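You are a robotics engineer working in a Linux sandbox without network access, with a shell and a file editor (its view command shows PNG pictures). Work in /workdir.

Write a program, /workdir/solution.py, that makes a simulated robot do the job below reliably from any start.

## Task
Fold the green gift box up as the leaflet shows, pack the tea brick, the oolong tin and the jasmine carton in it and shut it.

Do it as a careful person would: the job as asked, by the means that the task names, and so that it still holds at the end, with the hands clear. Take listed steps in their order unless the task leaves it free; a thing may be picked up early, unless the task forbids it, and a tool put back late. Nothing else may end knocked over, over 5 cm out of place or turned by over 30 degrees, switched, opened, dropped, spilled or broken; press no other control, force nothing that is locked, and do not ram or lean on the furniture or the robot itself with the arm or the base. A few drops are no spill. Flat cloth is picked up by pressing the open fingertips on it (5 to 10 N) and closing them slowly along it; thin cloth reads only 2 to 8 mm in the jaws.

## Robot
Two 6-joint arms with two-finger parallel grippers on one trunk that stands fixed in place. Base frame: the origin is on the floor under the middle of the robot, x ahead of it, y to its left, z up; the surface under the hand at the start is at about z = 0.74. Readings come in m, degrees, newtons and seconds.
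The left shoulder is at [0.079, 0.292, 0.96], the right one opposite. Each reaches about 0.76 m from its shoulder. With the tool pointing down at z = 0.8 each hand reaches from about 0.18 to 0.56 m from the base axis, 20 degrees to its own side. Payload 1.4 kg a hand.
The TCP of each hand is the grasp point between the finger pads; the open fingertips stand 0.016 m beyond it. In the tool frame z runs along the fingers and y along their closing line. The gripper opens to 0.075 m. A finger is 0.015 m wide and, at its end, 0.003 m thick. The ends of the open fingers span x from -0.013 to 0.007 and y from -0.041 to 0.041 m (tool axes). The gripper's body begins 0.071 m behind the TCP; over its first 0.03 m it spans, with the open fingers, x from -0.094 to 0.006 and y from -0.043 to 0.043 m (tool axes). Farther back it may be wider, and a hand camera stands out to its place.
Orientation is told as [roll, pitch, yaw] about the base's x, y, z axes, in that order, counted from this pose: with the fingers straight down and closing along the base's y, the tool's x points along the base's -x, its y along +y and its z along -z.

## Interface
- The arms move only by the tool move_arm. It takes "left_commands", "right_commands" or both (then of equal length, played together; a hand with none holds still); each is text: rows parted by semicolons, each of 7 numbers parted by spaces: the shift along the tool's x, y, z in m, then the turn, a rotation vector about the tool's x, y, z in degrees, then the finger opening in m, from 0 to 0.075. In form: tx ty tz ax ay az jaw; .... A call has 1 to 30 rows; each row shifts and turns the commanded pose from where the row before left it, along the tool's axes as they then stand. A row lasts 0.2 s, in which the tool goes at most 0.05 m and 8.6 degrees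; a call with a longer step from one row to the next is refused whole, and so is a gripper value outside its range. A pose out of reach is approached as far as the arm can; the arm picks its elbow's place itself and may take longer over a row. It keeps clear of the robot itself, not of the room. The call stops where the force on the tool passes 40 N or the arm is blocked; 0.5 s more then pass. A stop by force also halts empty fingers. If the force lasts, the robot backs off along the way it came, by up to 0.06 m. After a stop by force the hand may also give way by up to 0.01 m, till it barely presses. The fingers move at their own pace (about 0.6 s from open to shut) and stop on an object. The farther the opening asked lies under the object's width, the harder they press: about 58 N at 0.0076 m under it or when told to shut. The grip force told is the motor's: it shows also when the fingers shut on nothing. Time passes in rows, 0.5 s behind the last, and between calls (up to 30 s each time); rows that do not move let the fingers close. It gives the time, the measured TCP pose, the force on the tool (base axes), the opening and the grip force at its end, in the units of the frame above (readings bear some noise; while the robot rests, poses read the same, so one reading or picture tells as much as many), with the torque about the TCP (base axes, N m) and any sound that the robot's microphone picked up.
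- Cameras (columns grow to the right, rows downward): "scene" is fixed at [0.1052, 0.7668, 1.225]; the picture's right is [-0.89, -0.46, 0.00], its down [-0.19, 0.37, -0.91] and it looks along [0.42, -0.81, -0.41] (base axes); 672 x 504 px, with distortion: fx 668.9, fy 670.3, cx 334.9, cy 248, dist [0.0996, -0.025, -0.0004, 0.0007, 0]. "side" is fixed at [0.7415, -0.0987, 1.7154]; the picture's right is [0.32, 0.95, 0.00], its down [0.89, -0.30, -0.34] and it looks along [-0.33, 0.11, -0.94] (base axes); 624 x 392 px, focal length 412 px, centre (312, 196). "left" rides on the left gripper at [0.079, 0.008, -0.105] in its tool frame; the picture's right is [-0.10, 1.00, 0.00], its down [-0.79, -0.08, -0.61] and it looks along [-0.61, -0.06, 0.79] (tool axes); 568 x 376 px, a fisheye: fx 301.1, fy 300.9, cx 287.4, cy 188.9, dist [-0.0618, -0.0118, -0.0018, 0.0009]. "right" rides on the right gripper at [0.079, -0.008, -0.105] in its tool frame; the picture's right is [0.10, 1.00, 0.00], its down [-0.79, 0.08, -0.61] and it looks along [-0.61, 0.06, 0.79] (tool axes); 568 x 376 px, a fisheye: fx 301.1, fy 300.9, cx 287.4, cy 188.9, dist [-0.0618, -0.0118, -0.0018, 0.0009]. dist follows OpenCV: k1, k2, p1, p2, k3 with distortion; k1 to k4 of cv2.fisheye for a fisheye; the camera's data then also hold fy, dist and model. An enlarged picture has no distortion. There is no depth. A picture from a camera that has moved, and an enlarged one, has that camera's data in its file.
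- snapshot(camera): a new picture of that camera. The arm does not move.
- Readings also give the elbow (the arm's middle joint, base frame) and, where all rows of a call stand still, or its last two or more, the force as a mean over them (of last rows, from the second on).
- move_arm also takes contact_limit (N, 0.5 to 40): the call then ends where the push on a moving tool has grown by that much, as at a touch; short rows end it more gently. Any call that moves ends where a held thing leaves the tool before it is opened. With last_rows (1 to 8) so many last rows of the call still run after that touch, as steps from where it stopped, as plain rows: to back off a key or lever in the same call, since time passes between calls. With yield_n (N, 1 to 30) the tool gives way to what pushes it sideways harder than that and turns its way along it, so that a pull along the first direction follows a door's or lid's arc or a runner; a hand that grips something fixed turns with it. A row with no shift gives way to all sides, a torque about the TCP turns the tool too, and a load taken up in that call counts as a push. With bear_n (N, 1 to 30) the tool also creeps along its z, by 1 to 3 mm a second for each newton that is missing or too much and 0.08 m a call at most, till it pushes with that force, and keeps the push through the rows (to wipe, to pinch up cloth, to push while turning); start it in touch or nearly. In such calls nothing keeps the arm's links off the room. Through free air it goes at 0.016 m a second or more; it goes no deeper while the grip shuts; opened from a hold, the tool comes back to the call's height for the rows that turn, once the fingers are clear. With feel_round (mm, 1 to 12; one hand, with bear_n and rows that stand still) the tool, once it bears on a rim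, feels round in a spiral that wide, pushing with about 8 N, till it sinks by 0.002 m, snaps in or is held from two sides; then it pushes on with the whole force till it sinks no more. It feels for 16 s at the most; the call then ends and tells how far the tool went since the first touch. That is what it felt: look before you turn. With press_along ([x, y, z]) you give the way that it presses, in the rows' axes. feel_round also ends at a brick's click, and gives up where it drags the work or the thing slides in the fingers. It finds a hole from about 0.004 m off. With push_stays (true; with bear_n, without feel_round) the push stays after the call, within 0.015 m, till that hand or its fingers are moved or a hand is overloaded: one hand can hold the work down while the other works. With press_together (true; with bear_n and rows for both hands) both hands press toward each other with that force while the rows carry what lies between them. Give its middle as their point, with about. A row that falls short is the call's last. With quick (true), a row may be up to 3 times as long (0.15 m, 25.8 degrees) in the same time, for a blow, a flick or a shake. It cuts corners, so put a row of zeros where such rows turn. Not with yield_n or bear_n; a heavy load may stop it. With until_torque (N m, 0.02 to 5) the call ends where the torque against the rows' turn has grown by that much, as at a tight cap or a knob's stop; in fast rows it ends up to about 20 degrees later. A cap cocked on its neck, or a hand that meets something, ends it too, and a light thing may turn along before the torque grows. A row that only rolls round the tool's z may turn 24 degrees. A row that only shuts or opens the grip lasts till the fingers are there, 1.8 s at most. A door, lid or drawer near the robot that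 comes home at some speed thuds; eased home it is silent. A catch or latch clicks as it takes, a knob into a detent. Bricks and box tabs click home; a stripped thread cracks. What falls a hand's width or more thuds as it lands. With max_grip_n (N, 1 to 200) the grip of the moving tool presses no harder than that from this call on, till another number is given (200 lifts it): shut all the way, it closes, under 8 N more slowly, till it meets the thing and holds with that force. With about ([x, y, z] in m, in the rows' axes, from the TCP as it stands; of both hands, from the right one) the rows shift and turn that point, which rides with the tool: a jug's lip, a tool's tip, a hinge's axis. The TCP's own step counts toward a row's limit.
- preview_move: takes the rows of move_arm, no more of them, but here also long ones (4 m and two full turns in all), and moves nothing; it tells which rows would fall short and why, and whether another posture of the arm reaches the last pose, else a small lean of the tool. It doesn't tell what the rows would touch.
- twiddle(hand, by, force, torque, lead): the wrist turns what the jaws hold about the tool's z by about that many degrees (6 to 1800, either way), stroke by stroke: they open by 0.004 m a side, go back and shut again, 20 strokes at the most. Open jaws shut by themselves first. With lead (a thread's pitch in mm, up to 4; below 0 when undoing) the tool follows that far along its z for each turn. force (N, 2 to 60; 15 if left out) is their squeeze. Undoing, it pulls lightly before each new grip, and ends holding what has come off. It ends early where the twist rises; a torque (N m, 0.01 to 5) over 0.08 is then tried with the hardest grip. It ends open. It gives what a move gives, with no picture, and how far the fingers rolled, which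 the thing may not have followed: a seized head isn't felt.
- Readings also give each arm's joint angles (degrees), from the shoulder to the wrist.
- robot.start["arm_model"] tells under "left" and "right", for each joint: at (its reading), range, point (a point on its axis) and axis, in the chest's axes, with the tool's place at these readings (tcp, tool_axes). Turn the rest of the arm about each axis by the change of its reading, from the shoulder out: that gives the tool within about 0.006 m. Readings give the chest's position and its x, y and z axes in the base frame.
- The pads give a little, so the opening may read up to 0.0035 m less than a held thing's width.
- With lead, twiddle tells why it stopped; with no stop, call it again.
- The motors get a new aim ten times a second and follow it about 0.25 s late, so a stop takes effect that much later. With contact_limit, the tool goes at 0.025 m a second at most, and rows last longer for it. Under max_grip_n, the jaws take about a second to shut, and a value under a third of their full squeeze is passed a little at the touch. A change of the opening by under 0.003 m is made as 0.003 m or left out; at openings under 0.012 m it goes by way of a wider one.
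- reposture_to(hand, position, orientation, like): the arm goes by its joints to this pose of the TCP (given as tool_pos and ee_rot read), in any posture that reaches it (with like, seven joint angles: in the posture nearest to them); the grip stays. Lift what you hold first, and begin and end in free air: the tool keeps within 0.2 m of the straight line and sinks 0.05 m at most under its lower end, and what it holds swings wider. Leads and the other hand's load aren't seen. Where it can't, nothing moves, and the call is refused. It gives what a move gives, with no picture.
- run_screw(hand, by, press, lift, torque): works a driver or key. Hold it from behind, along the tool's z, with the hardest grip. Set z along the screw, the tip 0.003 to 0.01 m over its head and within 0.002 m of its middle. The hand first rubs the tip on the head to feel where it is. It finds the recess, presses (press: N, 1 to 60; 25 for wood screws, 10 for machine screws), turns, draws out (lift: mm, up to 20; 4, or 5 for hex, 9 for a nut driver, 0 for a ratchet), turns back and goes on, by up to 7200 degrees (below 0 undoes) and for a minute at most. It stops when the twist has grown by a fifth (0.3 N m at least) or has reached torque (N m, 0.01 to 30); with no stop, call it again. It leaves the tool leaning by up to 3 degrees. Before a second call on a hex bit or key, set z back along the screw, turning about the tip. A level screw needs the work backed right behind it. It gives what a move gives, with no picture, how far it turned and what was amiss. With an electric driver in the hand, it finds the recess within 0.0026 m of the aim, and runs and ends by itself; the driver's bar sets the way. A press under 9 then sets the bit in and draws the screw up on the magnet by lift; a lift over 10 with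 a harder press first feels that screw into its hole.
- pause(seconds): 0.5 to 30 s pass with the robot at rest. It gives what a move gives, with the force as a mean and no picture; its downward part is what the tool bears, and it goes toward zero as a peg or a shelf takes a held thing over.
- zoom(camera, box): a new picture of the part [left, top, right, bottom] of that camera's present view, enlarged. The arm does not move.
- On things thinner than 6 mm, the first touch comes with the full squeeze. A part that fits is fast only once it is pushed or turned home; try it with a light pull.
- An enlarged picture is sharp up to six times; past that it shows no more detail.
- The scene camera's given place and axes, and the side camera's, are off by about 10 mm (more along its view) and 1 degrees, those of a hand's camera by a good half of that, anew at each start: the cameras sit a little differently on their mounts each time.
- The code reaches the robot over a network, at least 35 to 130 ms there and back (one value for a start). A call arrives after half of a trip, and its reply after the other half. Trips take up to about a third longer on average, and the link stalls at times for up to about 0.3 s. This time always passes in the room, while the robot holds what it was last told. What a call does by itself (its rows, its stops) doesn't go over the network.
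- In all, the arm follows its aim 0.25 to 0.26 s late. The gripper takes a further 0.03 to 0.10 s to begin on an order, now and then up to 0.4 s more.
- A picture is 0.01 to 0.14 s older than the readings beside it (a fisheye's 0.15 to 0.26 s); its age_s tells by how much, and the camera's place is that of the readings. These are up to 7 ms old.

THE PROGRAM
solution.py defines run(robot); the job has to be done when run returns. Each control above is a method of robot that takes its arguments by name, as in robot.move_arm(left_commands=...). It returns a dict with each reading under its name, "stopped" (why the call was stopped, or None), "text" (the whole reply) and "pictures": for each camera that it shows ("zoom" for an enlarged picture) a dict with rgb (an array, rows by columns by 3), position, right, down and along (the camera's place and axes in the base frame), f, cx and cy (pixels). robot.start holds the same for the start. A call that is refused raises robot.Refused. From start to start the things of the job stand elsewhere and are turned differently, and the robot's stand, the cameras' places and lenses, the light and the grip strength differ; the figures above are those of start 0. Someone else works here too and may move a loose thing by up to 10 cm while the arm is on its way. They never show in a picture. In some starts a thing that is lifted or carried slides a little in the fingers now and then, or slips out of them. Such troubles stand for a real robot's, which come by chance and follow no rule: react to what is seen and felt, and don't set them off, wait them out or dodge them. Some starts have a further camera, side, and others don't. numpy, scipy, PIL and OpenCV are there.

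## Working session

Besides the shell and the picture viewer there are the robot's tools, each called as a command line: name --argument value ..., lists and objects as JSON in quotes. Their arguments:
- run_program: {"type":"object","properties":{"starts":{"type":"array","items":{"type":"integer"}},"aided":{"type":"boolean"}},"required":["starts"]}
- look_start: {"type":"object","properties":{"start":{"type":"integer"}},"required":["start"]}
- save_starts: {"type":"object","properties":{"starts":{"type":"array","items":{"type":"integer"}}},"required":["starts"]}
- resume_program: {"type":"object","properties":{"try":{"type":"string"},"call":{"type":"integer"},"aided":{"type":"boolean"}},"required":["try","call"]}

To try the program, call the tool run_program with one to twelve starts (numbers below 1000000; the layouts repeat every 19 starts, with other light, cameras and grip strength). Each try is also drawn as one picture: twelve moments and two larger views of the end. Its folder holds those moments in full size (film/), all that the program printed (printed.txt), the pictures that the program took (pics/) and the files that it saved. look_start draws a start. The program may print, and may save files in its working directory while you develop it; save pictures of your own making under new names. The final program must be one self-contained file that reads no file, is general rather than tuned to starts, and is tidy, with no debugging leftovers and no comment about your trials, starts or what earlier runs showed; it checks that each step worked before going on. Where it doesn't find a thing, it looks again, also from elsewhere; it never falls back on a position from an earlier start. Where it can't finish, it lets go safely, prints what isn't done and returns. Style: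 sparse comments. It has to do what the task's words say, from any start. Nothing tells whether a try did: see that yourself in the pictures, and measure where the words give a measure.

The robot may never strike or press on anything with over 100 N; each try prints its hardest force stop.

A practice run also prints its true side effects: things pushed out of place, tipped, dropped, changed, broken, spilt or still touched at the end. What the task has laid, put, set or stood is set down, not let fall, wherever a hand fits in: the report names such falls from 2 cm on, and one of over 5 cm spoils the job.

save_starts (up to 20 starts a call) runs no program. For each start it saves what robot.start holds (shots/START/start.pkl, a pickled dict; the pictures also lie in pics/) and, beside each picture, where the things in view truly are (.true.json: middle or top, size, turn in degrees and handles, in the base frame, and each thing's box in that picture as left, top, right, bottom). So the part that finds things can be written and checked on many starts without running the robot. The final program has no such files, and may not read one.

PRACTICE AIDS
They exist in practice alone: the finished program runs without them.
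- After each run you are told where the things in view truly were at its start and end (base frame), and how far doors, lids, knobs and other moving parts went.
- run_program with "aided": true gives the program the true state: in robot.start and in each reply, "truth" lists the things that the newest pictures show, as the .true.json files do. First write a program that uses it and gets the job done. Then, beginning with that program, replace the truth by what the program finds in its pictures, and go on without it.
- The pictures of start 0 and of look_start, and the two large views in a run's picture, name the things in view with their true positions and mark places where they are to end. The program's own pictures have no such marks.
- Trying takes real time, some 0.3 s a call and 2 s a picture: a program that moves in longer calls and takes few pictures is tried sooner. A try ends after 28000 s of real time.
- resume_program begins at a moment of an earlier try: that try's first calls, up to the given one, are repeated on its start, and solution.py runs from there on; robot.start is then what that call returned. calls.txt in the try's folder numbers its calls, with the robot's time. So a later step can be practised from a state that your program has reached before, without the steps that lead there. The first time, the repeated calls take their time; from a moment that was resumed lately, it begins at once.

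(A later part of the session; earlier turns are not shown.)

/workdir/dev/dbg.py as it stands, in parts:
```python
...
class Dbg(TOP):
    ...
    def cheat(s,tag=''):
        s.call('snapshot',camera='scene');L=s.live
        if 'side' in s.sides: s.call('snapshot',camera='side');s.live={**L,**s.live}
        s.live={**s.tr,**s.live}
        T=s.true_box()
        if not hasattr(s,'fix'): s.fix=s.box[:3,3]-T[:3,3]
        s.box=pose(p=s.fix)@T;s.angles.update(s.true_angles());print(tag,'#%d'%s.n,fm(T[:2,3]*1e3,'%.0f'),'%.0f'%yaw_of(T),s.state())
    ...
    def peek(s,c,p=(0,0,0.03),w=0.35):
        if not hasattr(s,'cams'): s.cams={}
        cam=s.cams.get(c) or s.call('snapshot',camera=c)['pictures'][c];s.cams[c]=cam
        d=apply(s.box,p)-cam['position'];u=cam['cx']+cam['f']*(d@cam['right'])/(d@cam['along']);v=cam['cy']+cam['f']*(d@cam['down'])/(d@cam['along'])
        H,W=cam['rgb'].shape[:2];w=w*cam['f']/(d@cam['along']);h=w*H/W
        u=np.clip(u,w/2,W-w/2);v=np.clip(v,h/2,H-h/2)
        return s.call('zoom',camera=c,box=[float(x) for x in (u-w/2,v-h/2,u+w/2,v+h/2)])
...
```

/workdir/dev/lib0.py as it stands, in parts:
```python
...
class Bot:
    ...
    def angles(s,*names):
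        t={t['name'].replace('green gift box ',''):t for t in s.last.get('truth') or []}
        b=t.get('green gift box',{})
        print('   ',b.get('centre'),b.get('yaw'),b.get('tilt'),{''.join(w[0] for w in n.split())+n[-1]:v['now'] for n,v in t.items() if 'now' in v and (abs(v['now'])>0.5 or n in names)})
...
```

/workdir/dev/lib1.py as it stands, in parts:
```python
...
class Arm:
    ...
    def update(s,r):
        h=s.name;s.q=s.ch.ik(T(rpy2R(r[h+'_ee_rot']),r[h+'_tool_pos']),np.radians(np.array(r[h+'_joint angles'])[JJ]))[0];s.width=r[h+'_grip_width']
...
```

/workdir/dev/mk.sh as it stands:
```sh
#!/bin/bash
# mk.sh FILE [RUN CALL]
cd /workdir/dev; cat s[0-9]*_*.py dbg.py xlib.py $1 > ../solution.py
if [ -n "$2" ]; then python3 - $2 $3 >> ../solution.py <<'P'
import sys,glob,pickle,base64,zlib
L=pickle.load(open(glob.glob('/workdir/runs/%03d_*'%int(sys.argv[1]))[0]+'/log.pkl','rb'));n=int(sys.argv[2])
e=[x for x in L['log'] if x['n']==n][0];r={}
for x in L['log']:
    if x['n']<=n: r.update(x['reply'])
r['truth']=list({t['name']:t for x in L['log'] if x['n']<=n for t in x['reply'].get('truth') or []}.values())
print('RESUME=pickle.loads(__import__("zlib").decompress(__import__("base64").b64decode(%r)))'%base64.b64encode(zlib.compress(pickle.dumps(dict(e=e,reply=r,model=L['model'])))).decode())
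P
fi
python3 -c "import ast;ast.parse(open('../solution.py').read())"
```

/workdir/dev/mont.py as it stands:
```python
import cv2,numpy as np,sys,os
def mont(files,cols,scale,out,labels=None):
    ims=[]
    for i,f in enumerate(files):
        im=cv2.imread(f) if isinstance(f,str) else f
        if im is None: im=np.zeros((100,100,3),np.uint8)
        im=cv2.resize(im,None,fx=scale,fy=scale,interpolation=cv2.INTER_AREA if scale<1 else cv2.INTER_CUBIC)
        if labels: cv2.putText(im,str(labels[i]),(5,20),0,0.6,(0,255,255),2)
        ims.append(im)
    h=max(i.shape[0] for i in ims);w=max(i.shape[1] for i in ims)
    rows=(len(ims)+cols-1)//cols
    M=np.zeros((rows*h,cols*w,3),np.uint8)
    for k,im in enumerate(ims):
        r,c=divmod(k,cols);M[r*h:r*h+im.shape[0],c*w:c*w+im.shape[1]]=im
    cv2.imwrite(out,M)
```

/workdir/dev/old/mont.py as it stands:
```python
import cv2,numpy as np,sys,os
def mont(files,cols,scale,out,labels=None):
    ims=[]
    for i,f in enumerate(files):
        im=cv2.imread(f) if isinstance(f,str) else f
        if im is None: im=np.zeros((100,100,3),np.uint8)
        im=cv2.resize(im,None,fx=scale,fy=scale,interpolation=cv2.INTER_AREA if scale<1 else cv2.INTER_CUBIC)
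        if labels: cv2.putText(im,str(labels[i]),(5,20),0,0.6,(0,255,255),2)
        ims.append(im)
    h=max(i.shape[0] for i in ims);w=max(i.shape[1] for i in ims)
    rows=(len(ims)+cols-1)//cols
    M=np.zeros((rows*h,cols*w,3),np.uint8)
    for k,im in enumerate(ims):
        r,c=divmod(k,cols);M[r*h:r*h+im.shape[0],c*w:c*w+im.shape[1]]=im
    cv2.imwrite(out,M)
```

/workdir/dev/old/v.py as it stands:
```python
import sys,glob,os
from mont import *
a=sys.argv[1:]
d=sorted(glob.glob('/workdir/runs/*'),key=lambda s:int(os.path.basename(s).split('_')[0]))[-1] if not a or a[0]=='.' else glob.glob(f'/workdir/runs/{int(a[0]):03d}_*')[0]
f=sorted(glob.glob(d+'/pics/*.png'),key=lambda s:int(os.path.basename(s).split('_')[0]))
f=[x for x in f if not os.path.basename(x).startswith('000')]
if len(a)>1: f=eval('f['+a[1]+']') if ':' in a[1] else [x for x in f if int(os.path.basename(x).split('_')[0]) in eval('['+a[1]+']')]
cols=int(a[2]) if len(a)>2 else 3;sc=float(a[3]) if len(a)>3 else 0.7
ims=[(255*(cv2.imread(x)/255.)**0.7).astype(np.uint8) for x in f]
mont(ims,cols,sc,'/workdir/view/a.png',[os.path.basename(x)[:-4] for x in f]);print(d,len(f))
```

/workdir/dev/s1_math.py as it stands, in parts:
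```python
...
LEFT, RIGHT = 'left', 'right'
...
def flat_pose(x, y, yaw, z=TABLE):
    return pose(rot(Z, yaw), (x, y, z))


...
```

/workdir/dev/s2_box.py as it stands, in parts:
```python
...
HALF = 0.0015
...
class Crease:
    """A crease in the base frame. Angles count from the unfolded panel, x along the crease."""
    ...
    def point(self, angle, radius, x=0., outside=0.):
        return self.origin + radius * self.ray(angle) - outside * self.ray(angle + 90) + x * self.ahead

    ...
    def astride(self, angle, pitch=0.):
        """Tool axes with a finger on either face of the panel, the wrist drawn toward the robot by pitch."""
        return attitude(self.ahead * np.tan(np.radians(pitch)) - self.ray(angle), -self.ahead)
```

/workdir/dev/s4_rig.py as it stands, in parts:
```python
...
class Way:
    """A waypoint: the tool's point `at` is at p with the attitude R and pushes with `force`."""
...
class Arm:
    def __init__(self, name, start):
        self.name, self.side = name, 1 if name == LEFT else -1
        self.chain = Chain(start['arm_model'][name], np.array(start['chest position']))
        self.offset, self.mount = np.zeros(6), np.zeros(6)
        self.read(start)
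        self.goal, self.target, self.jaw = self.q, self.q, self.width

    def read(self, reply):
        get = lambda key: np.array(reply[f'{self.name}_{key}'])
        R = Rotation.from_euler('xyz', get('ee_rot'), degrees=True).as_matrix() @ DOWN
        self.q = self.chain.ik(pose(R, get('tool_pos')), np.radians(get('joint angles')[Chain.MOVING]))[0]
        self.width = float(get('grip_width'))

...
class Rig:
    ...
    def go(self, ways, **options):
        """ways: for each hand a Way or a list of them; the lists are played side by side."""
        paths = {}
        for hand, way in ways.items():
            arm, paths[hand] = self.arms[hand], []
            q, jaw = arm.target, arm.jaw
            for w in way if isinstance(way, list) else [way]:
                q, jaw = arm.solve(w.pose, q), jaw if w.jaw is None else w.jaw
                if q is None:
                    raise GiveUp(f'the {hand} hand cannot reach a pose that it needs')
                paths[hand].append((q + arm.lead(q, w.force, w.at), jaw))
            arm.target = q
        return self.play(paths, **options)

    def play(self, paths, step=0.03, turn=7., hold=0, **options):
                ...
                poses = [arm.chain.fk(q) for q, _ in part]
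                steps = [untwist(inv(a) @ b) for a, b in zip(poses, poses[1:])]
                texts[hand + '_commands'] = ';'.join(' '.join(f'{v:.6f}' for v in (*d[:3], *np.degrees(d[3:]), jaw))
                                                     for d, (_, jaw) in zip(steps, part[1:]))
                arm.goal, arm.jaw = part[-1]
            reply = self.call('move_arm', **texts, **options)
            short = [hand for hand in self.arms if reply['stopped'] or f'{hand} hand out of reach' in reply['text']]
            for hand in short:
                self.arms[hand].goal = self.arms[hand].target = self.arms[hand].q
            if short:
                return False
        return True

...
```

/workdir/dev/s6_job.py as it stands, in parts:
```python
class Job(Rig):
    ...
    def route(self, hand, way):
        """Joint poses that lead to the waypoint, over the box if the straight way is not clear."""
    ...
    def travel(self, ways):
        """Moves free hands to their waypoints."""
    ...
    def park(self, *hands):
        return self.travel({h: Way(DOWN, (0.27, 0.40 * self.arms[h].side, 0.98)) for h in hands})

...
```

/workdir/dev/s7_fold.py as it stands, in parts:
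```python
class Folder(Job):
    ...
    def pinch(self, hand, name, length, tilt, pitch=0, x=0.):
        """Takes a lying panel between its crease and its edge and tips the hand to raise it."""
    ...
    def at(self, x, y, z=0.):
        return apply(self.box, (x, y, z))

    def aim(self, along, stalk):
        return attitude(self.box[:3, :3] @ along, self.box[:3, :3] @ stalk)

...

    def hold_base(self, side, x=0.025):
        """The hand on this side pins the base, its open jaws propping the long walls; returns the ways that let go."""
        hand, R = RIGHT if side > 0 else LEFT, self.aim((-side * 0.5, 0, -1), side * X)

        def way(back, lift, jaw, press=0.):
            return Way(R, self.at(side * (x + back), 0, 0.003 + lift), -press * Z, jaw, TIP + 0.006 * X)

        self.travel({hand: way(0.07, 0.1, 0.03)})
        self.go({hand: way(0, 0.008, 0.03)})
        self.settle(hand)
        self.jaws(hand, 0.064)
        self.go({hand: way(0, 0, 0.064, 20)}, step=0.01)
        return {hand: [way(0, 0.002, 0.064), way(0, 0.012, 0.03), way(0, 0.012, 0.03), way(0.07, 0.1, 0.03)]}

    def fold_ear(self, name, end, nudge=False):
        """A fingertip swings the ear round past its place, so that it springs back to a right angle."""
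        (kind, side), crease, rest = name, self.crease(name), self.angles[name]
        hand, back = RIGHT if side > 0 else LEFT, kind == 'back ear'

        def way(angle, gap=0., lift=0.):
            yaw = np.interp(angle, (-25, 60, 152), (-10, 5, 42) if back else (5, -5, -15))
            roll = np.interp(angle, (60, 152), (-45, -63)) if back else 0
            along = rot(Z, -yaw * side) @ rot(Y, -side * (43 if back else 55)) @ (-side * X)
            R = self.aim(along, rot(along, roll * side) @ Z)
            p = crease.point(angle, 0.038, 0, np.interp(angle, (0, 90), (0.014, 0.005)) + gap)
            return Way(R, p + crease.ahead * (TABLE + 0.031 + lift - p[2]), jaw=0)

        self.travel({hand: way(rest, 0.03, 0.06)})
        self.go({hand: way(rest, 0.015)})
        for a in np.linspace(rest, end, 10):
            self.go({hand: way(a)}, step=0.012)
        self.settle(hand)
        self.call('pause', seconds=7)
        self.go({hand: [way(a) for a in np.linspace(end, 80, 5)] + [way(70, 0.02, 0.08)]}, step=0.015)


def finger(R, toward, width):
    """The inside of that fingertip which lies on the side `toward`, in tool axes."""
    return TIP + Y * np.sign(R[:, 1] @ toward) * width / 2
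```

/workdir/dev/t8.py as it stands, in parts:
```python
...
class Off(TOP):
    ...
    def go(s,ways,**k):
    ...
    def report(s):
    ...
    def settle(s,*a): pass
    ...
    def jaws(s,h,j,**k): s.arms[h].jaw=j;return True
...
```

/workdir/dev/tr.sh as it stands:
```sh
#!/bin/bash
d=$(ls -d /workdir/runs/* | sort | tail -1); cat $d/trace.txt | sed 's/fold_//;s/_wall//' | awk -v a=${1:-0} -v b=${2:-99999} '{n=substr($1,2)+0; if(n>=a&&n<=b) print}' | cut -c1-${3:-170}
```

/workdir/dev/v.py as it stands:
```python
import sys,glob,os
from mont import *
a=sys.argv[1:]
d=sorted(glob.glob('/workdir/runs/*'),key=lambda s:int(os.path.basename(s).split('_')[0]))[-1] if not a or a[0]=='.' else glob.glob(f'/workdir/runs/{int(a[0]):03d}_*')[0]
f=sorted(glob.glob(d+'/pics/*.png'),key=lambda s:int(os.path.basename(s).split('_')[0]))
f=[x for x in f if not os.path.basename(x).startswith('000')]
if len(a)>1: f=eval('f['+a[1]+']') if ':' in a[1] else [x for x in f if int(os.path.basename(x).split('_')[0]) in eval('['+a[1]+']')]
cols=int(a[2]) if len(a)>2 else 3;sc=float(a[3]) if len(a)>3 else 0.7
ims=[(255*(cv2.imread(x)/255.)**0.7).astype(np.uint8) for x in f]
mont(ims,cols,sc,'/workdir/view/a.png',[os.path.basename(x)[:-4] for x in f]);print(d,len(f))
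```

resume_program --try "042_start1" --call 193 --aided true

```text
start 1: the program ran to its end; ended at 435 s after 46 calls; force stops 0; side effects: none; picture: runs/044_start1/film.png
truly, at the start (base frame, m): green gift box middle [0.416, -0.169, 0.741], turned 175.0 degrees; tea brick middle [0.422, 0.198, 0.75], turned -94.0 degrees; green gift box inside top [0.415, -0.173, 0.743], turned 175.0 degrees; oolong tin middle [0.396, 0.279, 0.751], turned -149.0 degrees; jasmine carton middle [0.462, -0.5, 0.751], turned 97.0 degrees; green gift box right back ear middle [0.296, -0.241, 0.741], turned to 0.0 degrees (shut 90.0, open 0.0); green gift box right outer wall middle [0.294, -0.159, 0.741], turned to -0.0 degrees (shut 90.0, open 0.0); green gift box back wall middle [0.409, -0.252, 0.741], turned to -0.0 degrees (shut 90.0, open 0.0); green gift box right lid wing middle [0.299, -0.325, 0.741], turned to 0.0 degrees (shut 90.0, open 0.0); green gift box right wall top middle [0.261, -0.156, 0.741], turned to 0.0 degrees (shut 90.0, open 0.0); green gift box right inner wall middle [0.23, -0.153, 0.741], turned to 0.0 degrees (shut 90.0, open 0.0); green gift box lid middle [0.402, -0.333, 0.741], turned to -0.0 degrees (shut 90.0, open 0.0); green gift box right front ear middle [0.309, -0.078, 0.741], turned to -0.0 degrees (shut 90.0, open 0.0); green gift box front wall middle [0.423, -0.087, 0.741], turned to 0.0 degrees (shut 90.0, open 0.0); green gift box tuck flap middle [0.395, -0.41, 0.741], turned to -0.0 degrees (shut 90.0, open 0.0); green gift box left back ear middle [0.522, -0.26, 0.741], turned to 0.0 degrees (shut 90.0, open 0.0)
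truly, at the end (base frame, m): green gift box middle [0.372, 0.005, 0.741], turned -90.0 degrees; tea brick middle [0.304, 0.248, 0.75], turned -135.0 degrees; green gift box inside top [0.376, 0.005, 0.743], turned -90.0 degrees; oolong tin middle [0.396, 0.279, 0.751], turned -149.0 degrees; jasmine carton middle [0.462, -0.5, 0.751], turned 97.0 degrees; green gift box right inner wall middle [0.371, -0.182, 0.742], turned to -0.0 degrees (shut 90.0, open 0.0); green gift box left inner wall middle [0.373, 0.191, 0.742], turned to -0.0 degrees (shut 90.0, open 0.0); green gift box right wall top middle [0.371, -0.15, 0.742], turned to -0.0 degrees (shut 90.0, open 0.0); green gift box left front ear middle [0.307, 0.118, 0.767], turned to -16.9 degrees (shut 90.0, open 0.0); green gift box left wall top middle [0.373, 0.16, 0.742], turned to -0.0 degrees (shut 90.0, open 0.0); green gift box right lid wing middle [0.447, -0.099, 0.85], turned to 0.2 degrees (shut 90.0, open 0.0); green gift box left lid wing middle [0.449, 0.107, 0.85], turned to 0.2 degrees (shut 90.0, open 0.0); green gift box right front ear middle [0.335, -0.088, 0.773], turned to 83.6 degrees (shut 90.0, open 0.0); green gift box right outer wall middle [0.371, -0.118, 0.742], turned to 0.1 degrees (shut 90.0, open 0.0); green gift box left outer wall middle [0.373, 0.127, 0.742], turned to 0.1 degrees (shut 90.0, open 0.0); green gift box right back ear middle [0.408, -0.086, 0.773], turned to 87.6 degrees (shut 90.0, open 0.0)
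truly, parts that move: green gift box right back ear turns from 90 (shut) to 0 (open) degrees: 0 at the start, -24 to 148 on the way, 87.6 at the end; green gift box right outer wall turns from 90 (shut) to 0 (open) degrees: -0 at the start, -0 to 0.2 on the way, 0.1 at the end; green gift box back wall turns from 90 (shut) to 0 (open) degrees: -0 at the start, -0 to 80.4 on the way, 79 at the end; green gift box right lid wing turns from 90 (shut) to 0 (open) degrees: 0 at the start, 0 to 0.2 on the way, 0.2 at the end; green gift box right wall top turns from 90 (shut) to 0 (open) degrees: 0 at the start, 0 to 0 on the way, -0 at the end; green gift box right inner wall turns from 90 (shut) to 0 (open) degrees: 0 at the start, 0 to 0 on the way, -0 at the end; green gift box lid turns from 90 (shut) to 0 (open) degrees: -0 at the start, -0.9 to -0 on the way, -0.9 at the end; green gift box right front ear turns from 90 (shut) to 0 (open) degrees: -0 at the start, -17 to 141.4 on the way, 83.6 at the end
 #195 373 5 -90 back=78 front=89 Lbe=-23 Lfe=-17 Rbe=-24 Rfe=-17 tuck=10
ears #236 372 5 -90 back=79 front=79 Lbe=-23 Lfe=-17 Rbe=88 Rfe=84 tuck=10
```

```bash
cd /workdir/dev; ./tr.sh 195 260 150; python3 v.py . -4: 2 0.7
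```

```text
#196 hold_base:799 l -89 0 109 f 1 0 -2 g30 | back=78 front=89 Lbe=-23 Lfe=-17 tuck=10
#197 hold_base:800 l -19 0 15 f 0 0 -1 g30 | back=78 front=89 Lbe=-23 Lfe=-17 Rbe=-24 Rfe=-17
#198 hold_base:801 l -19 1 15 f 1 0 -2 g30 | back=78 front=89 Lbe=-23 Lfe=-17 Rbe=-24 Rfe=-17
#199 hold_base:802 l -19 2 14 f 0 0 -1 g64 | back=78 front=89 Lbe=-23 Lfe=-17 Rbe=-24 Rfe=-17
#200 hold_base:803 l -30 -6 -1 f 1 -0 -19 g64 | back=78 front=82 Lbe=-23 Lfe=-17 Rfe=-17
#203 ear:819 r 104 128 91 f 1 -0 1 g0 | back=78 front=82 Lbe=-23 Lfe=-17 Rbe=-24 tuck=10
#204 ear:820 r 111 101 28 f 1 0 1 g0 | back=78 front=82 Lbe=-23 Lfe=-17 Rbe=-24
#205 ear:822 r 117 86 27 f 1 1 1 g0 | back=78 front=82 Lbe=-23 Lfe=-17 Rbe=-24
#206 ear:822 r 125 77 29 f 1 0 1 g0 | back=78 front=82 Lbe=-23 Lfe=-17 Rbe=-12
#207 ear:822 r 128 63 31 f 1 0 0 g0 | back=80 front=82 Lbe=-23 Lfe=-17 Rbe=4
#208 ear:822 r 126 48 31 f 1 -0 0 g0 | back=80 front=82 Lbe=-23 Lfe=-17 Rbe=26 Rfe=-17
#209 ear:822 r 121 37 29 f 0 -1 1 g0 | back=80 front=82 Lbe=-23 Lfe=-17 Rbe=41 Rfe=-17
#210 ear:822 r 109 27 28 f 0 -1 1 g0 | back=80 front=82 Lbe=-23 Lfe=-17 Rbe=65 Rfe=-17
#211 ear:822 r 94 20 27 f 1 -1 1 g0 | back=80 front=82 Lbe=-23 Lfe=-17 Rbe=92 Rfe=-17
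#212 ear:822 r 82 20 26 f 0 0 1 g0 | back=80 front=82 Lbe=-23 Lfe=-17 Rbe=110 Rfe=-17
#213 ear:822 r 69 23 25 f 1 -0 1 g0 | back=80 front=82 Lbe=-23 Lfe=-17 Rbe=128 Rfe=-17
#214 ear:822 r 59 32 26 f 1 0 1 g0 | back=80 front=82 Lbe=-23 Lfe=-17 Rbe=145 Rfe=-17
#215 ear:823 r 59 35 28 f 1 -0 1 g0 | back=79 front=82 Lbe=-23 Lfe=-17 Rbe=148 Rfe=-17
#217 ear:825 r 128 47 104 f 2 -1 2 g0 | back=79 front=82 Lbe=-23 Lfe=-17 Rbe=88
#218 ear:819 r 113 -110 89 f 2 -0 2 g0 | back=79 front=81 Lbe=-23 Lfe=-17 Rbe=88 Rfe=-17
#219 ear:820 r 116 -97 30 f 3 -1 3 g0 | back=79 front=81 Lbe=-23 Lfe=-17 Rfe=-17
#220 ear:822 r 121 -81 31 f 2 -1 2 g0 | back=79 front=81 Lbe=-23 Lfe=-17 Rbe=88 Rfe=-15
#221 ear:822 r 126 -72 32 f 2 -0 1 g0 | back=79 front=81 Lbe=-23 Lfe=-17 Rbe=88 Rfe=-4
#222 ear:822 r 128 -59 32 f 1 0 -0 g0 | back=79 front=81 Lbe=-23 Lfe=-17 Rbe=88 Rfe=15
#223 ear:822 r 125 -48 31 f 0 1 0 g0 | back=79 front=81 Lbe=-23 Lfe=-17 Rbe=88 Rfe=29
#224 ear:822 r 117 -36 31 f 0 1 0 g0 | back=79 front=81 Lbe=-23 Lfe=-17 Rbe=88 Rfe=52
#225 ear:822 r 106 -24 30 f -1 0 0 g0 | back=79 front=81 Lbe=-23 Lfe=-17 Rbe=88 Rfe=74
#226 ear:822 r 93 -18 30 f -1 -0 0 g0 | back=79 front=81 Lbe=-23 Lfe=-17 Rbe=88 Rfe=93
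#227 ear:822 r 80 -17 31 f -1 -0 -0 g0 | back=79 front=81 Lbe=-23 Lfe=-17 Rbe=88 Rfe=109
#228 ear:822 r 69 -22 31 f 0 -1 0 g0 | back=79 front=81 Lbe=-23 Lfe=-17 Rbe=88 Rfe=126
#229 ear:822 r 59 -29 31 f 0 -1 1 g0 | back=79 front=80 Lbe=-23 Lfe=-17 Rbe=88 Rfe=140
#230 ear:823 r 59 -31 31 f 0 -1 1 g0 | back=79 front=79 Lbe=-23 Lfe=-17 Rbe=88 Rfe=141
#232 ear:825 r 127 -30 109 f 1 -0 2 g0 | back=79 front=79 Lbe=-23 Lfe=-17 Rbe=88 Rfe=84
#233 main:906 l -89 2 104 f -0 -0 1 g30 | Lbe=-23 Lfe=-17 Rbe=88 Rfe=84
#234 park:587 l -398 -101 236 f -0 0 3 g30 r 399 -102 237 f 0 0 2 g0 | Lfe=-17 Rbe=88 Rfe=84
/workdir/runs/044_start1 4
```

```bash
cd /workdir/dev
python3 - <<'P'
s=open('s7_fold.py').read()
s=s.replace("""        self.jaws(hand, 0.064)
        self.go({hand: way(0, 0, 0.064, 20)}, step=0.01)
        return {hand: [way(0, 0.002, 0.064), way(0, 0.012, 0.03), way(0, 0.012, 0.03), way(0.07, 0.1, 0.03)]}
""","""        self.go({hand: way(0, -0.001, jaw, 3)}, step=0.005)
        self.go({hand: way(0, 0, jaw, 18)}, step=0.01)
        return {hand: [way(0, 0, jaw, 2), way(0, 0.012, 0.03), way(0.07, 0.1, 0.03)]}
""").replace("def hold_base(self, side, x=0.025)","def hold_base(self, side, x=0.025, jaw=0.054)")
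s=s.replace("""        for a in np.linspace(rest, end, 10):
            self.go({hand: way(a)}, step=0.012)
""","""        self.go({hand: [way(a) for a in np.linspace(rest, end, 10)]}, step=0.012)
""")
a=s.index('\n\ndef finger(')
s=s[:a]+'''
    def roll(self, side):
        """Scoops up the side wall, rolls its inner half over the ears and squeezes the tabs into their slots."""
        hand, crease = RIGHT if side > 0 else LEFT, self.crease(('outer', side))

        def scoop(radius, lift):
            return Way(crease.astride(38, 20), crease.point(0, radius, -0.02) + lift * Z, jaw=0)

        def way(outer, hem, tool, jaw=None, lift=0.):
            inner = Crease(self.box, ('inner', side), {('outer', side): outer, ('top', side): hem / 2})
            R, p = crease.astride(tool, 20), inner.point(hem / 2, 0.04, -0.02, 0.002)
            if jaw is None:
                jaw = ((crease.origin - p) @ crease.out + HALF) / np.sin(np.radians(tool))
            return Way(R, p + lift * Z, jaw=jaw, at=finger(R, -crease.out, jaw))

        self.travel({hand: scoop(0.15, 0.05)})
        self.go({hand: scoop(0.14, 0.004)})
        self.settle(hand)
        self.go({hand: scoop(0.108, 0.003)}, step=0.012)
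        for a in ((15, 25, 35), (35, 28, 33), (55, 32, 35), (75, 38, 42), (90, 48, 55)):
            self.go({hand: way(*a, 0)}, step=0.012)
        self.go({hand: [way(90, 48, 55, jaw) for jaw in np.linspace(0.008, 0.064, 8)]})
        self.go({hand: way(90, 75, 62, 0.064)}, step=0.008)
        for hem in range(100, 181, 10):
            self.go({hand: way(90, hem, np.interp(hem, (100, 140, 180), (70, 82, 90)))}, step=0.008)
        self.go({hand: way(90, 180, 90, 0.005)}, hold=3)
        self.go({hand: [way(90, 180, 90, 0.02), way(90, 180, 90, 0.02, 0.08)]}, step=0.015)
'''+s[a:]
open('s7_fold.py','w').write(s)
P
cat > t10.py <<'P'
from t8 import *
ang={'front':84,'back':84}
for s in (-1,1): ang['front ear',s]=88;ang['back ear',s]=88
o=Off(flat_pose(.37,0,-90),ang)
o.pinch(RIGHT,('inner',1),.058,30,20,-.02);o.report()
o.hold_base(-1,.045,.04);o.angles.update({('outer',1):90,('top',1):90,('inner',1):90});o.roll(1);o.report()
o.cur={}
o.hold_base(1,.045,.04);o.angles.update({('outer',-1):90,('top',-1):90,('inner',-1):90});o.roll(-1);o.report()
P
python3 t10.py
```

```text
pinch:17 r  mar J3:38 trunk 58 z 1/67 gap 9000 Rout:2 Rtop:4
pinch:19 r  mar J3:35 trunk 21 z -3/63 gap 9000 Rout:-1 Rtop:3
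pinch:20 r  mar J3:35 trunk 21 z -2/64 gap 9000 Rinn:-1
pinch:23 r  mar J3:41 trunk 26 z 5/56 gap 9000 Rinn:2
pinch:28 r  mar J5:53 trunk 57 z 0/56 gap 9000 Rfe:4 Rout:-1 Rtop:-1 Rinn:5
pinch:29 r  mar J3:40 trunk 59 z 11/78 gap 9000 
hold_base:140 l  mar J4:50 trunk 177 z 103/167 gap 177 
hold_base:141 l  mar J3:64 trunk 134 z 11/75 gap 115 
hold_base:143 l  mar J3:63 trunk 130 z 2/66 gap 117 base:-1
hold_base:144 l  mar J3:61 trunk 123 z 3/67 gap 117 base:0
roll:181 r  mar J5:34 trunk 58 z 48/57 gap 225 
roll:182 r  mar J5:34 trunk 71 z 2/11 gap 229 
roll:184 r  mar J3:34 trunk 71 z 1/10 gap 201 
roll:186 r  mar J3:29 trunk 58 z 41/46 gap 39 
roll:187 r  mar J3:36 trunk 58 z 55/104 gap 39 
roll:188 r  mar J3:40 trunk 58 z 45/99 gap 33 
roll:190 r  mar J3:45 trunk 58 z 18/84 gap 25 Rfe:1 Rout:-1 Rtop:2 Rinn:0
roll:191 r  mar J3:55 trunk 58 z 18/84 gap 24 Rfe:-1 Rout:-1 Rtop:-1 Rinn:0
roll:192 r  mar J3:53 trunk 58 z 18/84 gap 31 Rfe:5 Rtop:2 Rinn:0
hold_base:140 r  mar J4:50 trunk 177 z 103/167 gap 9000 
hold_base:141 r  mar J3:64 trunk 134 z 11/75 gap 9000 
hold_base:143 r  mar J3:63 trunk 130 z 2/66 gap 9000 base:-1
hold_base:144 r  mar J3:61 trunk 123 z 3/67 gap 9000 base:0
roll:181 l  mar J5:34 trunk 58 z 48/57 gap 225 
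roll:182 l  mar J5:34 trunk 71 z 2/11 gap 229 
roll:184 l  mar J3:34 trunk 71 z 1/10 gap 200 
roll:186 l  mar J3:29 trunk 58 z 41/46 gap 39 
roll:187 l  mar J3:36 trunk 58 z 55/104 gap 39 
roll:188 l  mar J3:40 trunk 58 z 45/99 gap 33 
roll:190 l  mar J3:44 trunk 58 z 18/84 gap 24 Lfe:1 Lout:-1 Ltop:2 Linn:0
roll:191 l  mar J3:54 trunk 58 z 18/84 gap 24 Lfe:-1 Lout:-1 Ltop:-1 Linn:0
roll:192 l  mar J3:53 trunk 58 z 18/84 gap 31 Lfe:5 Ltop:2 Linn:0
```

```bash
cd /workdir/dev; cat > x8.py <<'P'
def main(b):
    b.cheat()
    up=b.hold_base(1)
    for kind in ('back ear','front ear'):
        b.fold_ear((kind,-1),155)
    b.go(up);b.park(LEFT,RIGHT);b.cheat('ears')
    for tilt in (15,30,30):
        b.travel({RIGHT:Way(b.aim(-Z,-Y),b.at(.185,-.02,.1))})
        print(b.pinch(RIGHT,('inner',1),.058,tilt,20,-.02));b.cheat('pinched')
    b.park(RIGHT);b.cheat();b.peek('scene')
P
./mk.sh x8.py 44 236; python3 dry.py
```

```text
dry: 10 lines []
```

resume_program --try "044_start1" --call 236 --aided true

```text
start 1: the program ran to its end; ended at 523 s after 57 calls; force stops 0; side effects: none; picture: runs/045_start1/film.png
truly, at the start (base frame, m): green gift box middle [0.416, -0.169, 0.741], turned 175.0 degrees; tea brick middle [0.422, 0.198, 0.75], turned -94.0 degrees; green gift box inside top [0.415, -0.173, 0.743], turned 175.0 degrees; oolong tin middle [0.396, 0.279, 0.751], turned -149.0 degrees; jasmine carton middle [0.462, -0.5, 0.751], turned 97.0 degrees; green gift box right back ear middle [0.296, -0.241, 0.741], turned to 0.0 degrees (shut 90.0, open 0.0); green gift box right outer wall middle [0.294, -0.159, 0.741], turned to -0.0 degrees (shut 90.0, open 0.0); green gift box back wall middle [0.409, -0.252, 0.741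], turned to -0.0 degrees (shut 90.0, open 0.0); green gift box right lid wing middle [0.299, -0.325, 0.741], turned to 0.0 degrees (shut 90.0, open 0.0); green gift box right wall top middle [0.261, -0.156, 0.741], turned to 0.0 degrees (shut 90.0, open 0.0); green gift box right inner wall middle [0.23, -0.153, 0.741], turned to 0.0 degrees (shut 90.0, open 0.0); green gift box lid middle [0.402, -0.333, 0.741], turned to -0.0 degrees (shut 90.0, open 0.0); green gift box right front ear middle [0.309, -0.078, 0.741], turned to -0.0 degrees (shut 90.0, open 0.0); green gift box front wall middle [0.423, -0.087, 0.741], turned to 0.0 degrees (shut 90.0, open 0.0); green gift box tuck flap middle [0.395, -0.41, 0.741], turned to -0.0 degrees (shut 90.0, open 0.0); green gift box left back ear middle [0.522, -0.26, 0.741], turned to 0.0 degrees (shut 90.0, open 0.0)
truly, at the end (base frame, m): green gift box middle [0.364, -0.003, 0.741], turned -93.0 degrees; tea brick middle [0.304, 0.248, 0.75], turned -135.0 degrees; green gift box inside top [0.368, -0.003, 0.743], turned -93.0 degrees; oolong tin middle [0.396, 0.279, 0.751], turned -149.0 degrees; jasmine carton middle [0.462, -0.5, 0.751], turned 97.0 degrees; green gift box right inner wall middle [0.354, -0.189, 0.742], turned to 0.3 degrees (shut 90.0, open 0.0); green gift box left inner wall middle [0.375, 0.184, 0.742], turned to -0.0 degrees (shut 90.0, open 0.0); green gift box right wall top middle [0.355, -0.157, 0.742], turned to -0.0 degrees (shut 90.0, open 0.0); green gift box right lid wing middle [0.435, -0.11, 0.85], turned to 0.2 degrees (shut 90.0, open 0.0); green gift box left wall top middle [0.373, 0.152, 0.742], turned to -0.0 degrees (shut 90.0, open 0.0); green gift box right front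 ear middle [0.321, -0.093, 0.774], turned to 83.4 degrees (shut 90.0, open 0.0); green gift box right outer wall middle [0.357, -0.125, 0.742], turned to 0.0 degrees (shut 90.0, open 0.0); green gift box left lid wing middle [0.446, 0.096, 0.85], turned to 0.2 degrees (shut 90.0, open 0.0); green gift box left front ear middle [0.331, 0.089, 0.774], turned to 89.7 degrees (shut 90.0, open 0.0); green gift box right back ear middle [0.395, -0.096, 0.773], turned to 87.4 degrees (shut 90.0, open 0.0); green gift box left outer wall middle [0.371, 0.12, 0.742], turned to 0.1 degrees (shut 90.0, open 0.0)
truly, parts that move: green gift box right back ear turns from 90 (shut) to 0 (open) degrees: 0 at the start, -24 to 148 on the way, 87.4 at the end; green gift box right outer wall turns from 90 (shut) to 0 (open) degrees: -0 at the start, -0.2 to 0.2 on the way, 0 at the end; green gift box back wall turns from 90 (shut) to 0 (open) degrees: -0 at the start, -0 to 80.4 on the way, 78.5 at the end; green gift box right lid wing turns from 90 (shut) to 0 (open) degrees: 0 at the start, 0 to 0.2 on the way, 0.2 at the end; green gift box right wall top turns from 90 (shut) to 0 (open) degrees: 0 at the start, -0.1 to 1.8 on the way, -0 at the end; green gift box right inner wall turns from 90 (shut) to 0 (open) degrees: 0 at the start, -0.3 to 0.3 on the way, 0.3 at the end; green gift box lid turns from 90 (shut) to 0 (open) degrees: -0 at the start, -1 to -0 on the way, -0.5 at the end; green gift box right front ear turns from 90 (shut) to 0 (open) degrees: -0 at the start, -17 to 141.4 on the way, 83.4 at the end
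 #238 372 5 -90 back=79 front=79 Lbe=-23 Lfe=-17 Rbe=88 Rfe=84 tuck=10
ears #259 372 5 -90 back=78 front=75 Lbe=85 Lfe=90 Rbe=88 Rfe=84 tuck=10
TEXT #263 ["right hand out of reach, approached as far as the arm can: row 10 (row 10: the arm would meet the robot's body; short by 0.007 m and 1.0 degrees)"]
TEXT #264 ["right hand out of reach, approached as far as the arm can: row 1 (row 1: the arm would meet the robot's body; short by 0.026 m and 5.0 degrees)"]
TEXT #265 ["right hand out of reach, approached as far as the arm can: row 1 (row 1: the arm would meet the robot's body; short by 0.004 m and 1.0 degrees)"]
False
pinched #269 366 -1 -92 back=78 front=75 Lbe=85 Lfe=90 Rbe=87 Rfe=83 tuck=10
TEXT #271 ["right hand out of reach, approached as far as the arm can: row 6 (row 6: the arm would meet the robot's body; short by 0.018 m and 0.0 degrees)"]
TEXT #273 ["right hand out of reach, approached as far as the arm can: row 1 (row 1: the arm would meet the robot's body; short by 0.01 m and 1.0 degrees)"]
TEXT #274 ["right hand out of reach, approached as far as the arm can: row 1 (row 1: the arm would meet the robot's body; short by 0.018 m and 1.0 degrees)"]
False
pinched #278 366 -1 -92 back=78 front=75 Lbe=85 Lfe=90 Rbe=87 Rfe=83 tuck=10
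TEXT #282 ["right hand out of reach, approached as far as the arm can: row 7 (row 7: the arm would meet the robot's body; short by 0.005 m and 1.0 degrees)"]
TEXT #283 ["right hand out of reach, approached as far as the arm can: row 1 (row 1: the arm would meet the robot's body; short by 0.025 m and 5.0 degrees)"]
TEXT #284 ["right hand out of reach, approached as far as the arm can: row 1 (row 1: the arm would meet the robot's body; short by 0.004 m and 1.0 degrees)"]
TEXT #285 ["right hand out of reach, approached as far as the arm can: row 1 (row 1: the arm would meet the robot's body; short by 0.004 m and 3.0 degrees)"]
False
pinched #288 364 -3 -93 back=78 front=75 Lbe=85 Lfe=90 Rbe=87 Rfe=83 tuck=10
 #291 364 -3 -93 back=78 front=75 Lbe=85 Lfe=90 Rbe=87 Rfe=83 tuck=10
```

```bash
cd /workdir/dev; ./tr.sh 0 999 170 | sed 's/Rbe=8. //;s/Rfe=8.//'; python3 v.py . -2: 2 0.7
```

```text
#239 hold_base:799 r 87 -0 107 f 0 -0 -0 g30 | back=79 front=79  tuck=10
#240 hold_base:800 r 21 -3 13 f 0 -0 0 g30 | back=79 front=79 Lbe=-23 Lfe=-17 
#241 hold_base:801 r 19 1 14 f -0 0 -0 g30 | back=79 front=79 Lbe=-23 Lfe=-17 
#242 hold_base:802 r 21 -3 6 f -1 0 -4 g54 | back=78 front=79 Lbe=-23 Lfe=-17 
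#243 hold_base:803 r 23 -4 3 f -1 -0 -17 g54 | back=78 front=79 Lbe=-23 Lfe=-17 
#244 ear:819 l -110 127 91 f 1 0 -0 g0 | back=78 front=79 Lbe=-23  tuck=10
#245 ear:820 l -112 104 35 f 0 0 -0 g0 | back=78 front=79 Lbe=-23 
#246 ear:821 l -58 36 28 f -1 0 1 g0 | back=78 front=79 Lbe=143 Lfe=-17 
#247 ear:822 l -58 38 30 f -1 0 1 g0 | back=78 front=79 Lbe=144 Lfe=-17 
#249 ear:824 l -128 48 107 f -1 -1 1 g0 | back=78 front=79 Lbe=85 
#250 ear:819 l -113 -123 91 f 2 1 -2 g0 | back=78 front=79 Lbe=85 Lfe=-17 
#251 ear:820 l -118 -101 32 f 2 1 -2 g0 | back=78 front=79 Lbe=85 Lfe=-17 
#252 ear:821 l -59 -33 31 f 1 -1 -1 g0 | back=78 front=77 Lbe=85 Lfe=147 
#253 ear:822 l -57 -37 32 f 1 -1 -1 g0 | back=78 front=75 Lbe=85 Lfe=150 
#255 ear:824 l -127 -46 110 f -1 -0 1 g0 | back=78 front=75 Lbe=85 Lfe=90 
#256 main:930 r 88 -0 103 f 0 -0 2 g30 | Lbe=85 Lfe=90 
#257 park:587 l -400 -99 240 f -0 -0 -0 g0 r 400 -101 237 f -0 -0 3 g30 | Lfe=90 
#260 main:932 r 186 -22 100 f 0 -0 0 g30 | back=78 front=75 Lfe=90  tuck=10
#261 pinch:676 r 184 -23 5 f 0 0 -0 g75 | back=78 front=75 Lfe=90  tuck=10
#262 pinch:677 r 185 -21 5 f 0 -0 0 g75 | back=78 front=75 Lfe=90  tuck=10
#263 pinch:678 r 190 -28 -0 f 0 0 0 g75 STOP | back=78 front=75 Lfe=90  tuck=10
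#264 pinch:679 r 189 -27 0 f 0 0 0 g66 STOP | BOX 3 0 1 y0 t0 back=78 front=75 Lfe=90  tuck=10
#265 pinch:682 r 190 -27 0 f 0 0 0 g66 STOP | BOX 3 0 1 y0 t0 back=78 front=75 Lfe=90  tuck=10
#266 pinch:687 r 192 -27 1 f 0 1 -2 g75 | BOX 3 0 1 y0 t0 back=78 front=75 Lfe=90  Rtop=2 tuck=10
#267 pinch:688 r 207 -68 49 f -4 4 19 g75 | BOX 6 -6 1 y-2 t0 back=78 front=75 Lfe=90  tuck=10
#270 main:932 r 208 -61 71 f -5 9 19 g75 | back=78 front=75 Lfe=90  tuck=10
#271 pinch:676 r 215 -72 3 f 0 0 0 g74 STOP | back=78 front=75 Lfe=90  tuck=10
#272 pinch:677 r 215 -72 3 f -0 0 -0 g75 | back=78 front=75 Lfe=90  tuck=10
#273 pinch:678 r 215 -72 3 f 0 0 0 g75 STOP | back=78 front=75 Lfe=90  tuck=10
#274 pinch:679 r 209 -70 1 f 0 0 0 g49 STOP | back=78 front=75 Lfe=90  tuck=10
#275 pinch:687 r 220 -68 4 f -3 7 -18 g74 | back=78 front=75 Lfe=90  tuck=10
#276 pinch:688 r 193 -26 74 f -1 -2 7 g75 | back=78 front=75 Lfe=90  tuck=10
#279 main:932 r 191 -25 94 f -1 -0 4 g75 | back=78 front=75 Lfe=90  tuck=10
#280 pinch:676 r 194 -23 4 f -1 -1 1 g75 | back=78 front=75 Lfe=90  tuck=10
#281 pinch:677 r 191 -23 3 f -2 -1 2 g75 | back=78 front=75 Lfe=90  tuck=10
#282 pinch:678 r 193 -25 1 f 0 0 0 g75 STOP | back=78 front=75 Lfe=90  tuck=10
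#283 pinch:679 r 190 -24 1 f 0 0 0 g60 STOP | back=78 front=75 Lfe=90  tuck=10
#284 pinch:682 r 190 -24 1 f 0 0 0 g60 STOP | back=78 front=75 Lfe=90  tuck=10
#285 pinch:687 r 196 -25 2 f 0 0 0 g74 STOP | back=78 front=75 Lfe=90  tuck=10
#286 pinch:688 r 204 -56 53 f -3 1 20 g74 | BOX 2 -2 -0 y-1 t0 back=78 front=75 Lfe=90  tuck=10
#289 park:587 r 400 -79 237 f -5 4 1 g74 | Lfe=90 
/workdir/runs/045_start1 2
```

```bash
cd /workdir/dev; python3 - <<'P'
s=open('s6_job.py').read()
s=s.replace("""        paths = {}
        for hand, way in ways.items():
            arm, stops = self.arms[hand], self.route(hand, way)
""","""        paths = {}
        for hand, way in ways.items():
            arm, stops = self.arms[hand], self.route(hand, way)
            if arm.lost:
                arm.goal, arm.lost = arm.q, False
""")
open('s6_job.py','w').write(s)
s=open('s4_rig.py').read()
s=s.replace("self.goal, self.target, self.jaw = self.q, self.q, self.width","self.goal, self.target, self.jaw, self.lost = self.q, self.q, self.width, False")
s=s.replace("""                self.arms[hand].goal = self.arms[hand].target = self.arms[hand].q
""","""                arm = self.arms[hand]
                arm.goal, arm.target, arm.lost = arm.q, arm.q, True
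""")
open('s4_rig.py','w').write(s)
P
cat > t10.py <<'P'
from t8 import *
ang={'front':84,'back':90}
for s in (-1,1): ang['front ear',s]=88;ang['back ear',s]=88
for X0,p,x in ((.37,0,-.035),(.37,8,-.03),(.38,5,-.035)):
    o=Off(flat_pose(X0,0,-90),ang)
    o.pinch(RIGHT,('inner',1),.058,30,p,x);o.report();print()
P
python3 t10.py
```

```text
pinch:17 r  mar J4:46 trunk 81 z 3/74 gap 9000 Rwin:-1 Rout:4 Rtop:5
pinch:19 r  mar J3:55 trunk 71 z -1/70 gap 9000 Rout:0 Rtop:3
pinch:20 r  mar J3:55 trunk 71 z 0/70 gap 9000 Rinn:-1
pinch:23 r  mar J4:44 trunk 75 z 6/62 gap 9000 Rinn:3 Rwin:-1
pinch:28 r  mar J4:34 trunk 81 z 2/62 gap 9000 Rfe:5 Rbe:5 Rout:-1 Rtop:0 Rwin:-1
pinch:29 r  mar J4:41 trunk 81 z 13/84 gap 9000 Rwin:-1

pinch:17 r  mar J3:49 trunk 69 z 2/72 gap 9000 Rwin:2 Rout:3 Rtop:5
pinch:19 r  mar J3:46 trunk 47 z -2/68 gap 9000 Rout:-1 Rtop:3
pinch:20 r  mar J3:47 trunk 47 z -0/68 gap 9000 Rinn:-1
pinch:23 r  mar J4:50 trunk 52 z 6/60 gap 9000 Rinn:3 Rwin:0
pinch:28 r  mar J4:43 trunk 69 z 1/60 gap 9000 back:4 Rfe:4 Rbe:4 Rout:-1 Rtop:-1 Rinn:6 Rwin:-1
pinch:29 r  mar J4:50 trunk 69 z 12/82 gap 9000 Rwin:1

pinch:17 r  mar J4:52 trunk 80 z 2/73 gap 9000 Rwin:1 Rout:4 Rtop:5
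pinch:19 r  mar J3:51 trunk 62 z -2/69 gap 9000 Rout:-0 Rtop:3
pinch:20 r  mar J3:51 trunk 62 z -0/69 gap 9000 Rinn:-1
pinch:23 r  mar J4:47 trunk 68 z 6/61 gap 9000 Rinn:3 Rwin:1
pinch:28 r  mar J4:39 trunk 80 z 1/61 gap 9000 back:4 Rfe:4 Rbe:4 Rout:-1 Rtop:-0 Rinn:6 Rwin:1
pinch:29 r  mar J4:47 trunk 80 z 13/83 gap 9000 Rwin:3
```

```bash
cd /workdir/dev; cat > x8.py <<'P'
def main(b):
    b.cheat()
    for tilt in (15,30,30):
        b.travel({RIGHT:Way(b.aim(-Z,-Y),b.at(.185,-.04,.1))})
        print(b.pinch(RIGHT,('inner',1),.057,tilt,4,-.038));b.cheat('pinched')
    b.park(RIGHT);b.cheat();b.peek('scene')
P
./mk.sh x8.py 45 259; python3 dry.py
cat > tr.sh <<'E'
#!/bin/bash
# trace of the last run; angles are shown only when they change
d=$(ls -d /workdir/runs/* | sort | tail -1); python3 - $d/trace.txt ${1:-0} ${2:-99999} <<'P'
import sys,re
last={};box=''
for l in open(sys.argv[1]):
    if '|' not in l: continue
    a,b=l.rstrip().split('|');n=int(a.split()[0][1:]);ch=[]
    for k,v in re.findall(r'(\w+)=(-?\d+)',b):
        if abs(last.get(k,0)-int(v))>1: ch.append(k+'='+v);last[k]=int(v)
    m=re.search(r'BOX.*? t\d+',b);bx=m.group(0) if m and m.group(0)!=box else '';box=m.group(0) if m else box
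    if int(sys.argv[2])<=n<=int(sys.argv[3]): print(re.sub(r'fold_|_wall','',a).replace('-0 ','0 ')+'|',bx,*ch)
P
E
```

```text
dry: 9 lines []
```

resume_program --try "045_start1" --call 259 --aided true

```text
start 1: the program ran to its end; ended at 547 s after 43 calls; force stops 0; side effects: none; picture: runs/046_start1/film.png
truly, at the start (base frame, m): green gift box middle [0.416, -0.169, 0.741], turned 175.0 degrees; tea brick middle [0.422, 0.198, 0.75], turned -94.0 degrees; green gift box inside top [0.415, -0.173, 0.743], turned 175.0 degrees; oolong tin middle [0.396, 0.279, 0.751], turned -149.0 degrees; jasmine carton middle [0.462, -0.5, 0.751], turned 97.0 degrees; green gift box right back ear middle [0.296, -0.241, 0.741], turned to 0.0 degrees (shut 90.0, open 0.0); green gift box right outer wall middle [0.294, -0.159, 0.741], turned to -0.0 degrees (shut 90.0, open 0.0); green gift box back wall middle [0.409, -0.252, 0.741], turned to -0.0 degrees (shut 90.0, open 0.0); green gift box right lid wing middle [0.299, -0.325, 0.741], turned to 0.0 degrees (shut 90.0, open 0.0); green gift box right wall top middle [0.261, -0.156, 0.741], turned to 0.0 degrees (shut 90.0, open 0.0); green gift box right inner wall middle [0.23, -0.153, 0.741], turned to 0.0 degrees (shut 90.0, open 0.0); green gift box lid middle [0.402, -0.333, 0.741], turned to -0.0 degrees (shut 90.0, open 0.0); green gift box right front ear middle [0.309, -0.078, 0.741], turned to -0.0 degrees (shut 90.0, open 0.0); green gift box front wall middle [0.423, -0.087, 0.741], turned to 0.0 degrees (shut 90.0, open 0.0); green gift box tuck flap middle [0.395, -0.41, 0.741], turned to -0.0 degrees (shut 90.0, open 0.0); green gift box left back ear middle [0.522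, -0.26, 0.741], turned to 0.0 degrees (shut 90.0, open 0.0)
truly, at the end (base frame, m): green gift box middle [0.373, 0.009, 0.742], turned -92.0 degrees; tea brick middle [0.304, 0.248, 0.75], turned -135.0 degrees; green gift box inside top [0.377, 0.009, 0.743], turned -92.0 degrees; oolong tin middle [0.396, 0.279, 0.751], turned -149.0 degrees; jasmine carton middle [0.462, -0.5, 0.751], turned 97.0 degrees; green gift box right inner wall middle [0.366, -0.175, 0.753], turned to 24.1 degrees (shut 90.0, open 0.0); green gift box left inner wall middle [0.379, 0.195, 0.742], turned to -0.0 degrees (shut 90.0, open 0.0); green gift box right wall top middle [0.367, -0.146, 0.742], turned to -0.2 degrees (shut 90.0, open 0.0); green gift box left wall top middle [0.378, 0.163, 0.742], turned to -0.0 degrees (shut 90.0, open 0.0); green gift box right lid wing middle [0.446, -0.097, 0.85], turned to 0.2 degrees (shut 90.0, open 0.0); green gift box left lid wing middle [0.454, 0.109, 0.85], turned to 0.2 degrees (shut 90.0, open 0.0); green gift box left front ear middle [0.338, 0.1, 0.774], turned to 89.6 degrees (shut 90.0, open 0.0); green gift box right front ear middle [0.331, -0.082, 0.774], turned to 83.6 degrees (shut 90.0, open 0.0); green gift box left outer wall middle [0.377, 0.131, 0.742], turned to 0.0 degrees (shut 90.0, open 0.0); green gift box right outer wall middle [0.368, -0.114, 0.742], turned to 0.0 degrees (shut 90.0, open 0.0); green gift box right back ear middle [0.406, -0.083, 0.773], turned to 87.6 degrees (shut 90.0, open 0.0)
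truly, parts that move: green gift box right back ear turns from 90 (shut) to 0 (open) degrees: 0 at the start, 0 to 88.5 on the way, 87.6 at the end; green gift box right outer wall turns from 90 (shut) to 0 (open) degrees: -0 at the start, -0.2 to 0.1 on the way, 0 at the end; green gift box back wall turns from 90 (shut) to 0 (open) degrees: -0 at the start, -0 to 78.9 on the way, 78.1 at the end; green gift box right lid wing turns from 90 (shut) to 0 (open) degrees: 0 at the start, 0 to 0.2 on the way, 0.2 at the end; green gift box right wall top turns from 90 (shut) to 0 (open) degrees: 0 at the start, -0.6 to 8.9 on the way, -0.2 at the end; green gift box right inner wall turns from 90 (shut) to 0 (open) degrees: 0 at the start, -0.6 to 49.1 on the way, 24.1 at the end; green gift box lid turns from 90 (shut) to 0 (open) degrees: -0 at the start, -1 to -0 on the way, -0.5 at the end; green gift box right front ear turns from 90 (shut) to 0 (open) degrees: -0 at the start, -0 to 83.8 on the way, 83.6 at the end
 #261 372 5 -90 back=78 front=75 Lbe=85 Lfe=90 Rbe=88 Rfe=84 tuck=10
True
pinched #273 372 3 -91 back=78 front=75 Lbe=85 Lfe=90 Rbe=88 Rfe=84 tuck=10
True
pinched #285 372 6 -91 back=78 front=75 Lbe=85 Lfe=90 Rbe=87 Rfe=84 Rinn=14 tuck=10
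True
pinched #297 373 9 -92 back=78 front=75 Lbe=85 Lfe=90 Rbe=88 Rfe=84 Rinn=24 tuck=10
 #300 373 9 -92 back=78 front=75 Lbe=85 Lfe=90 Rbe=88 Rfe=84 Rinn=24 tuck=10
```

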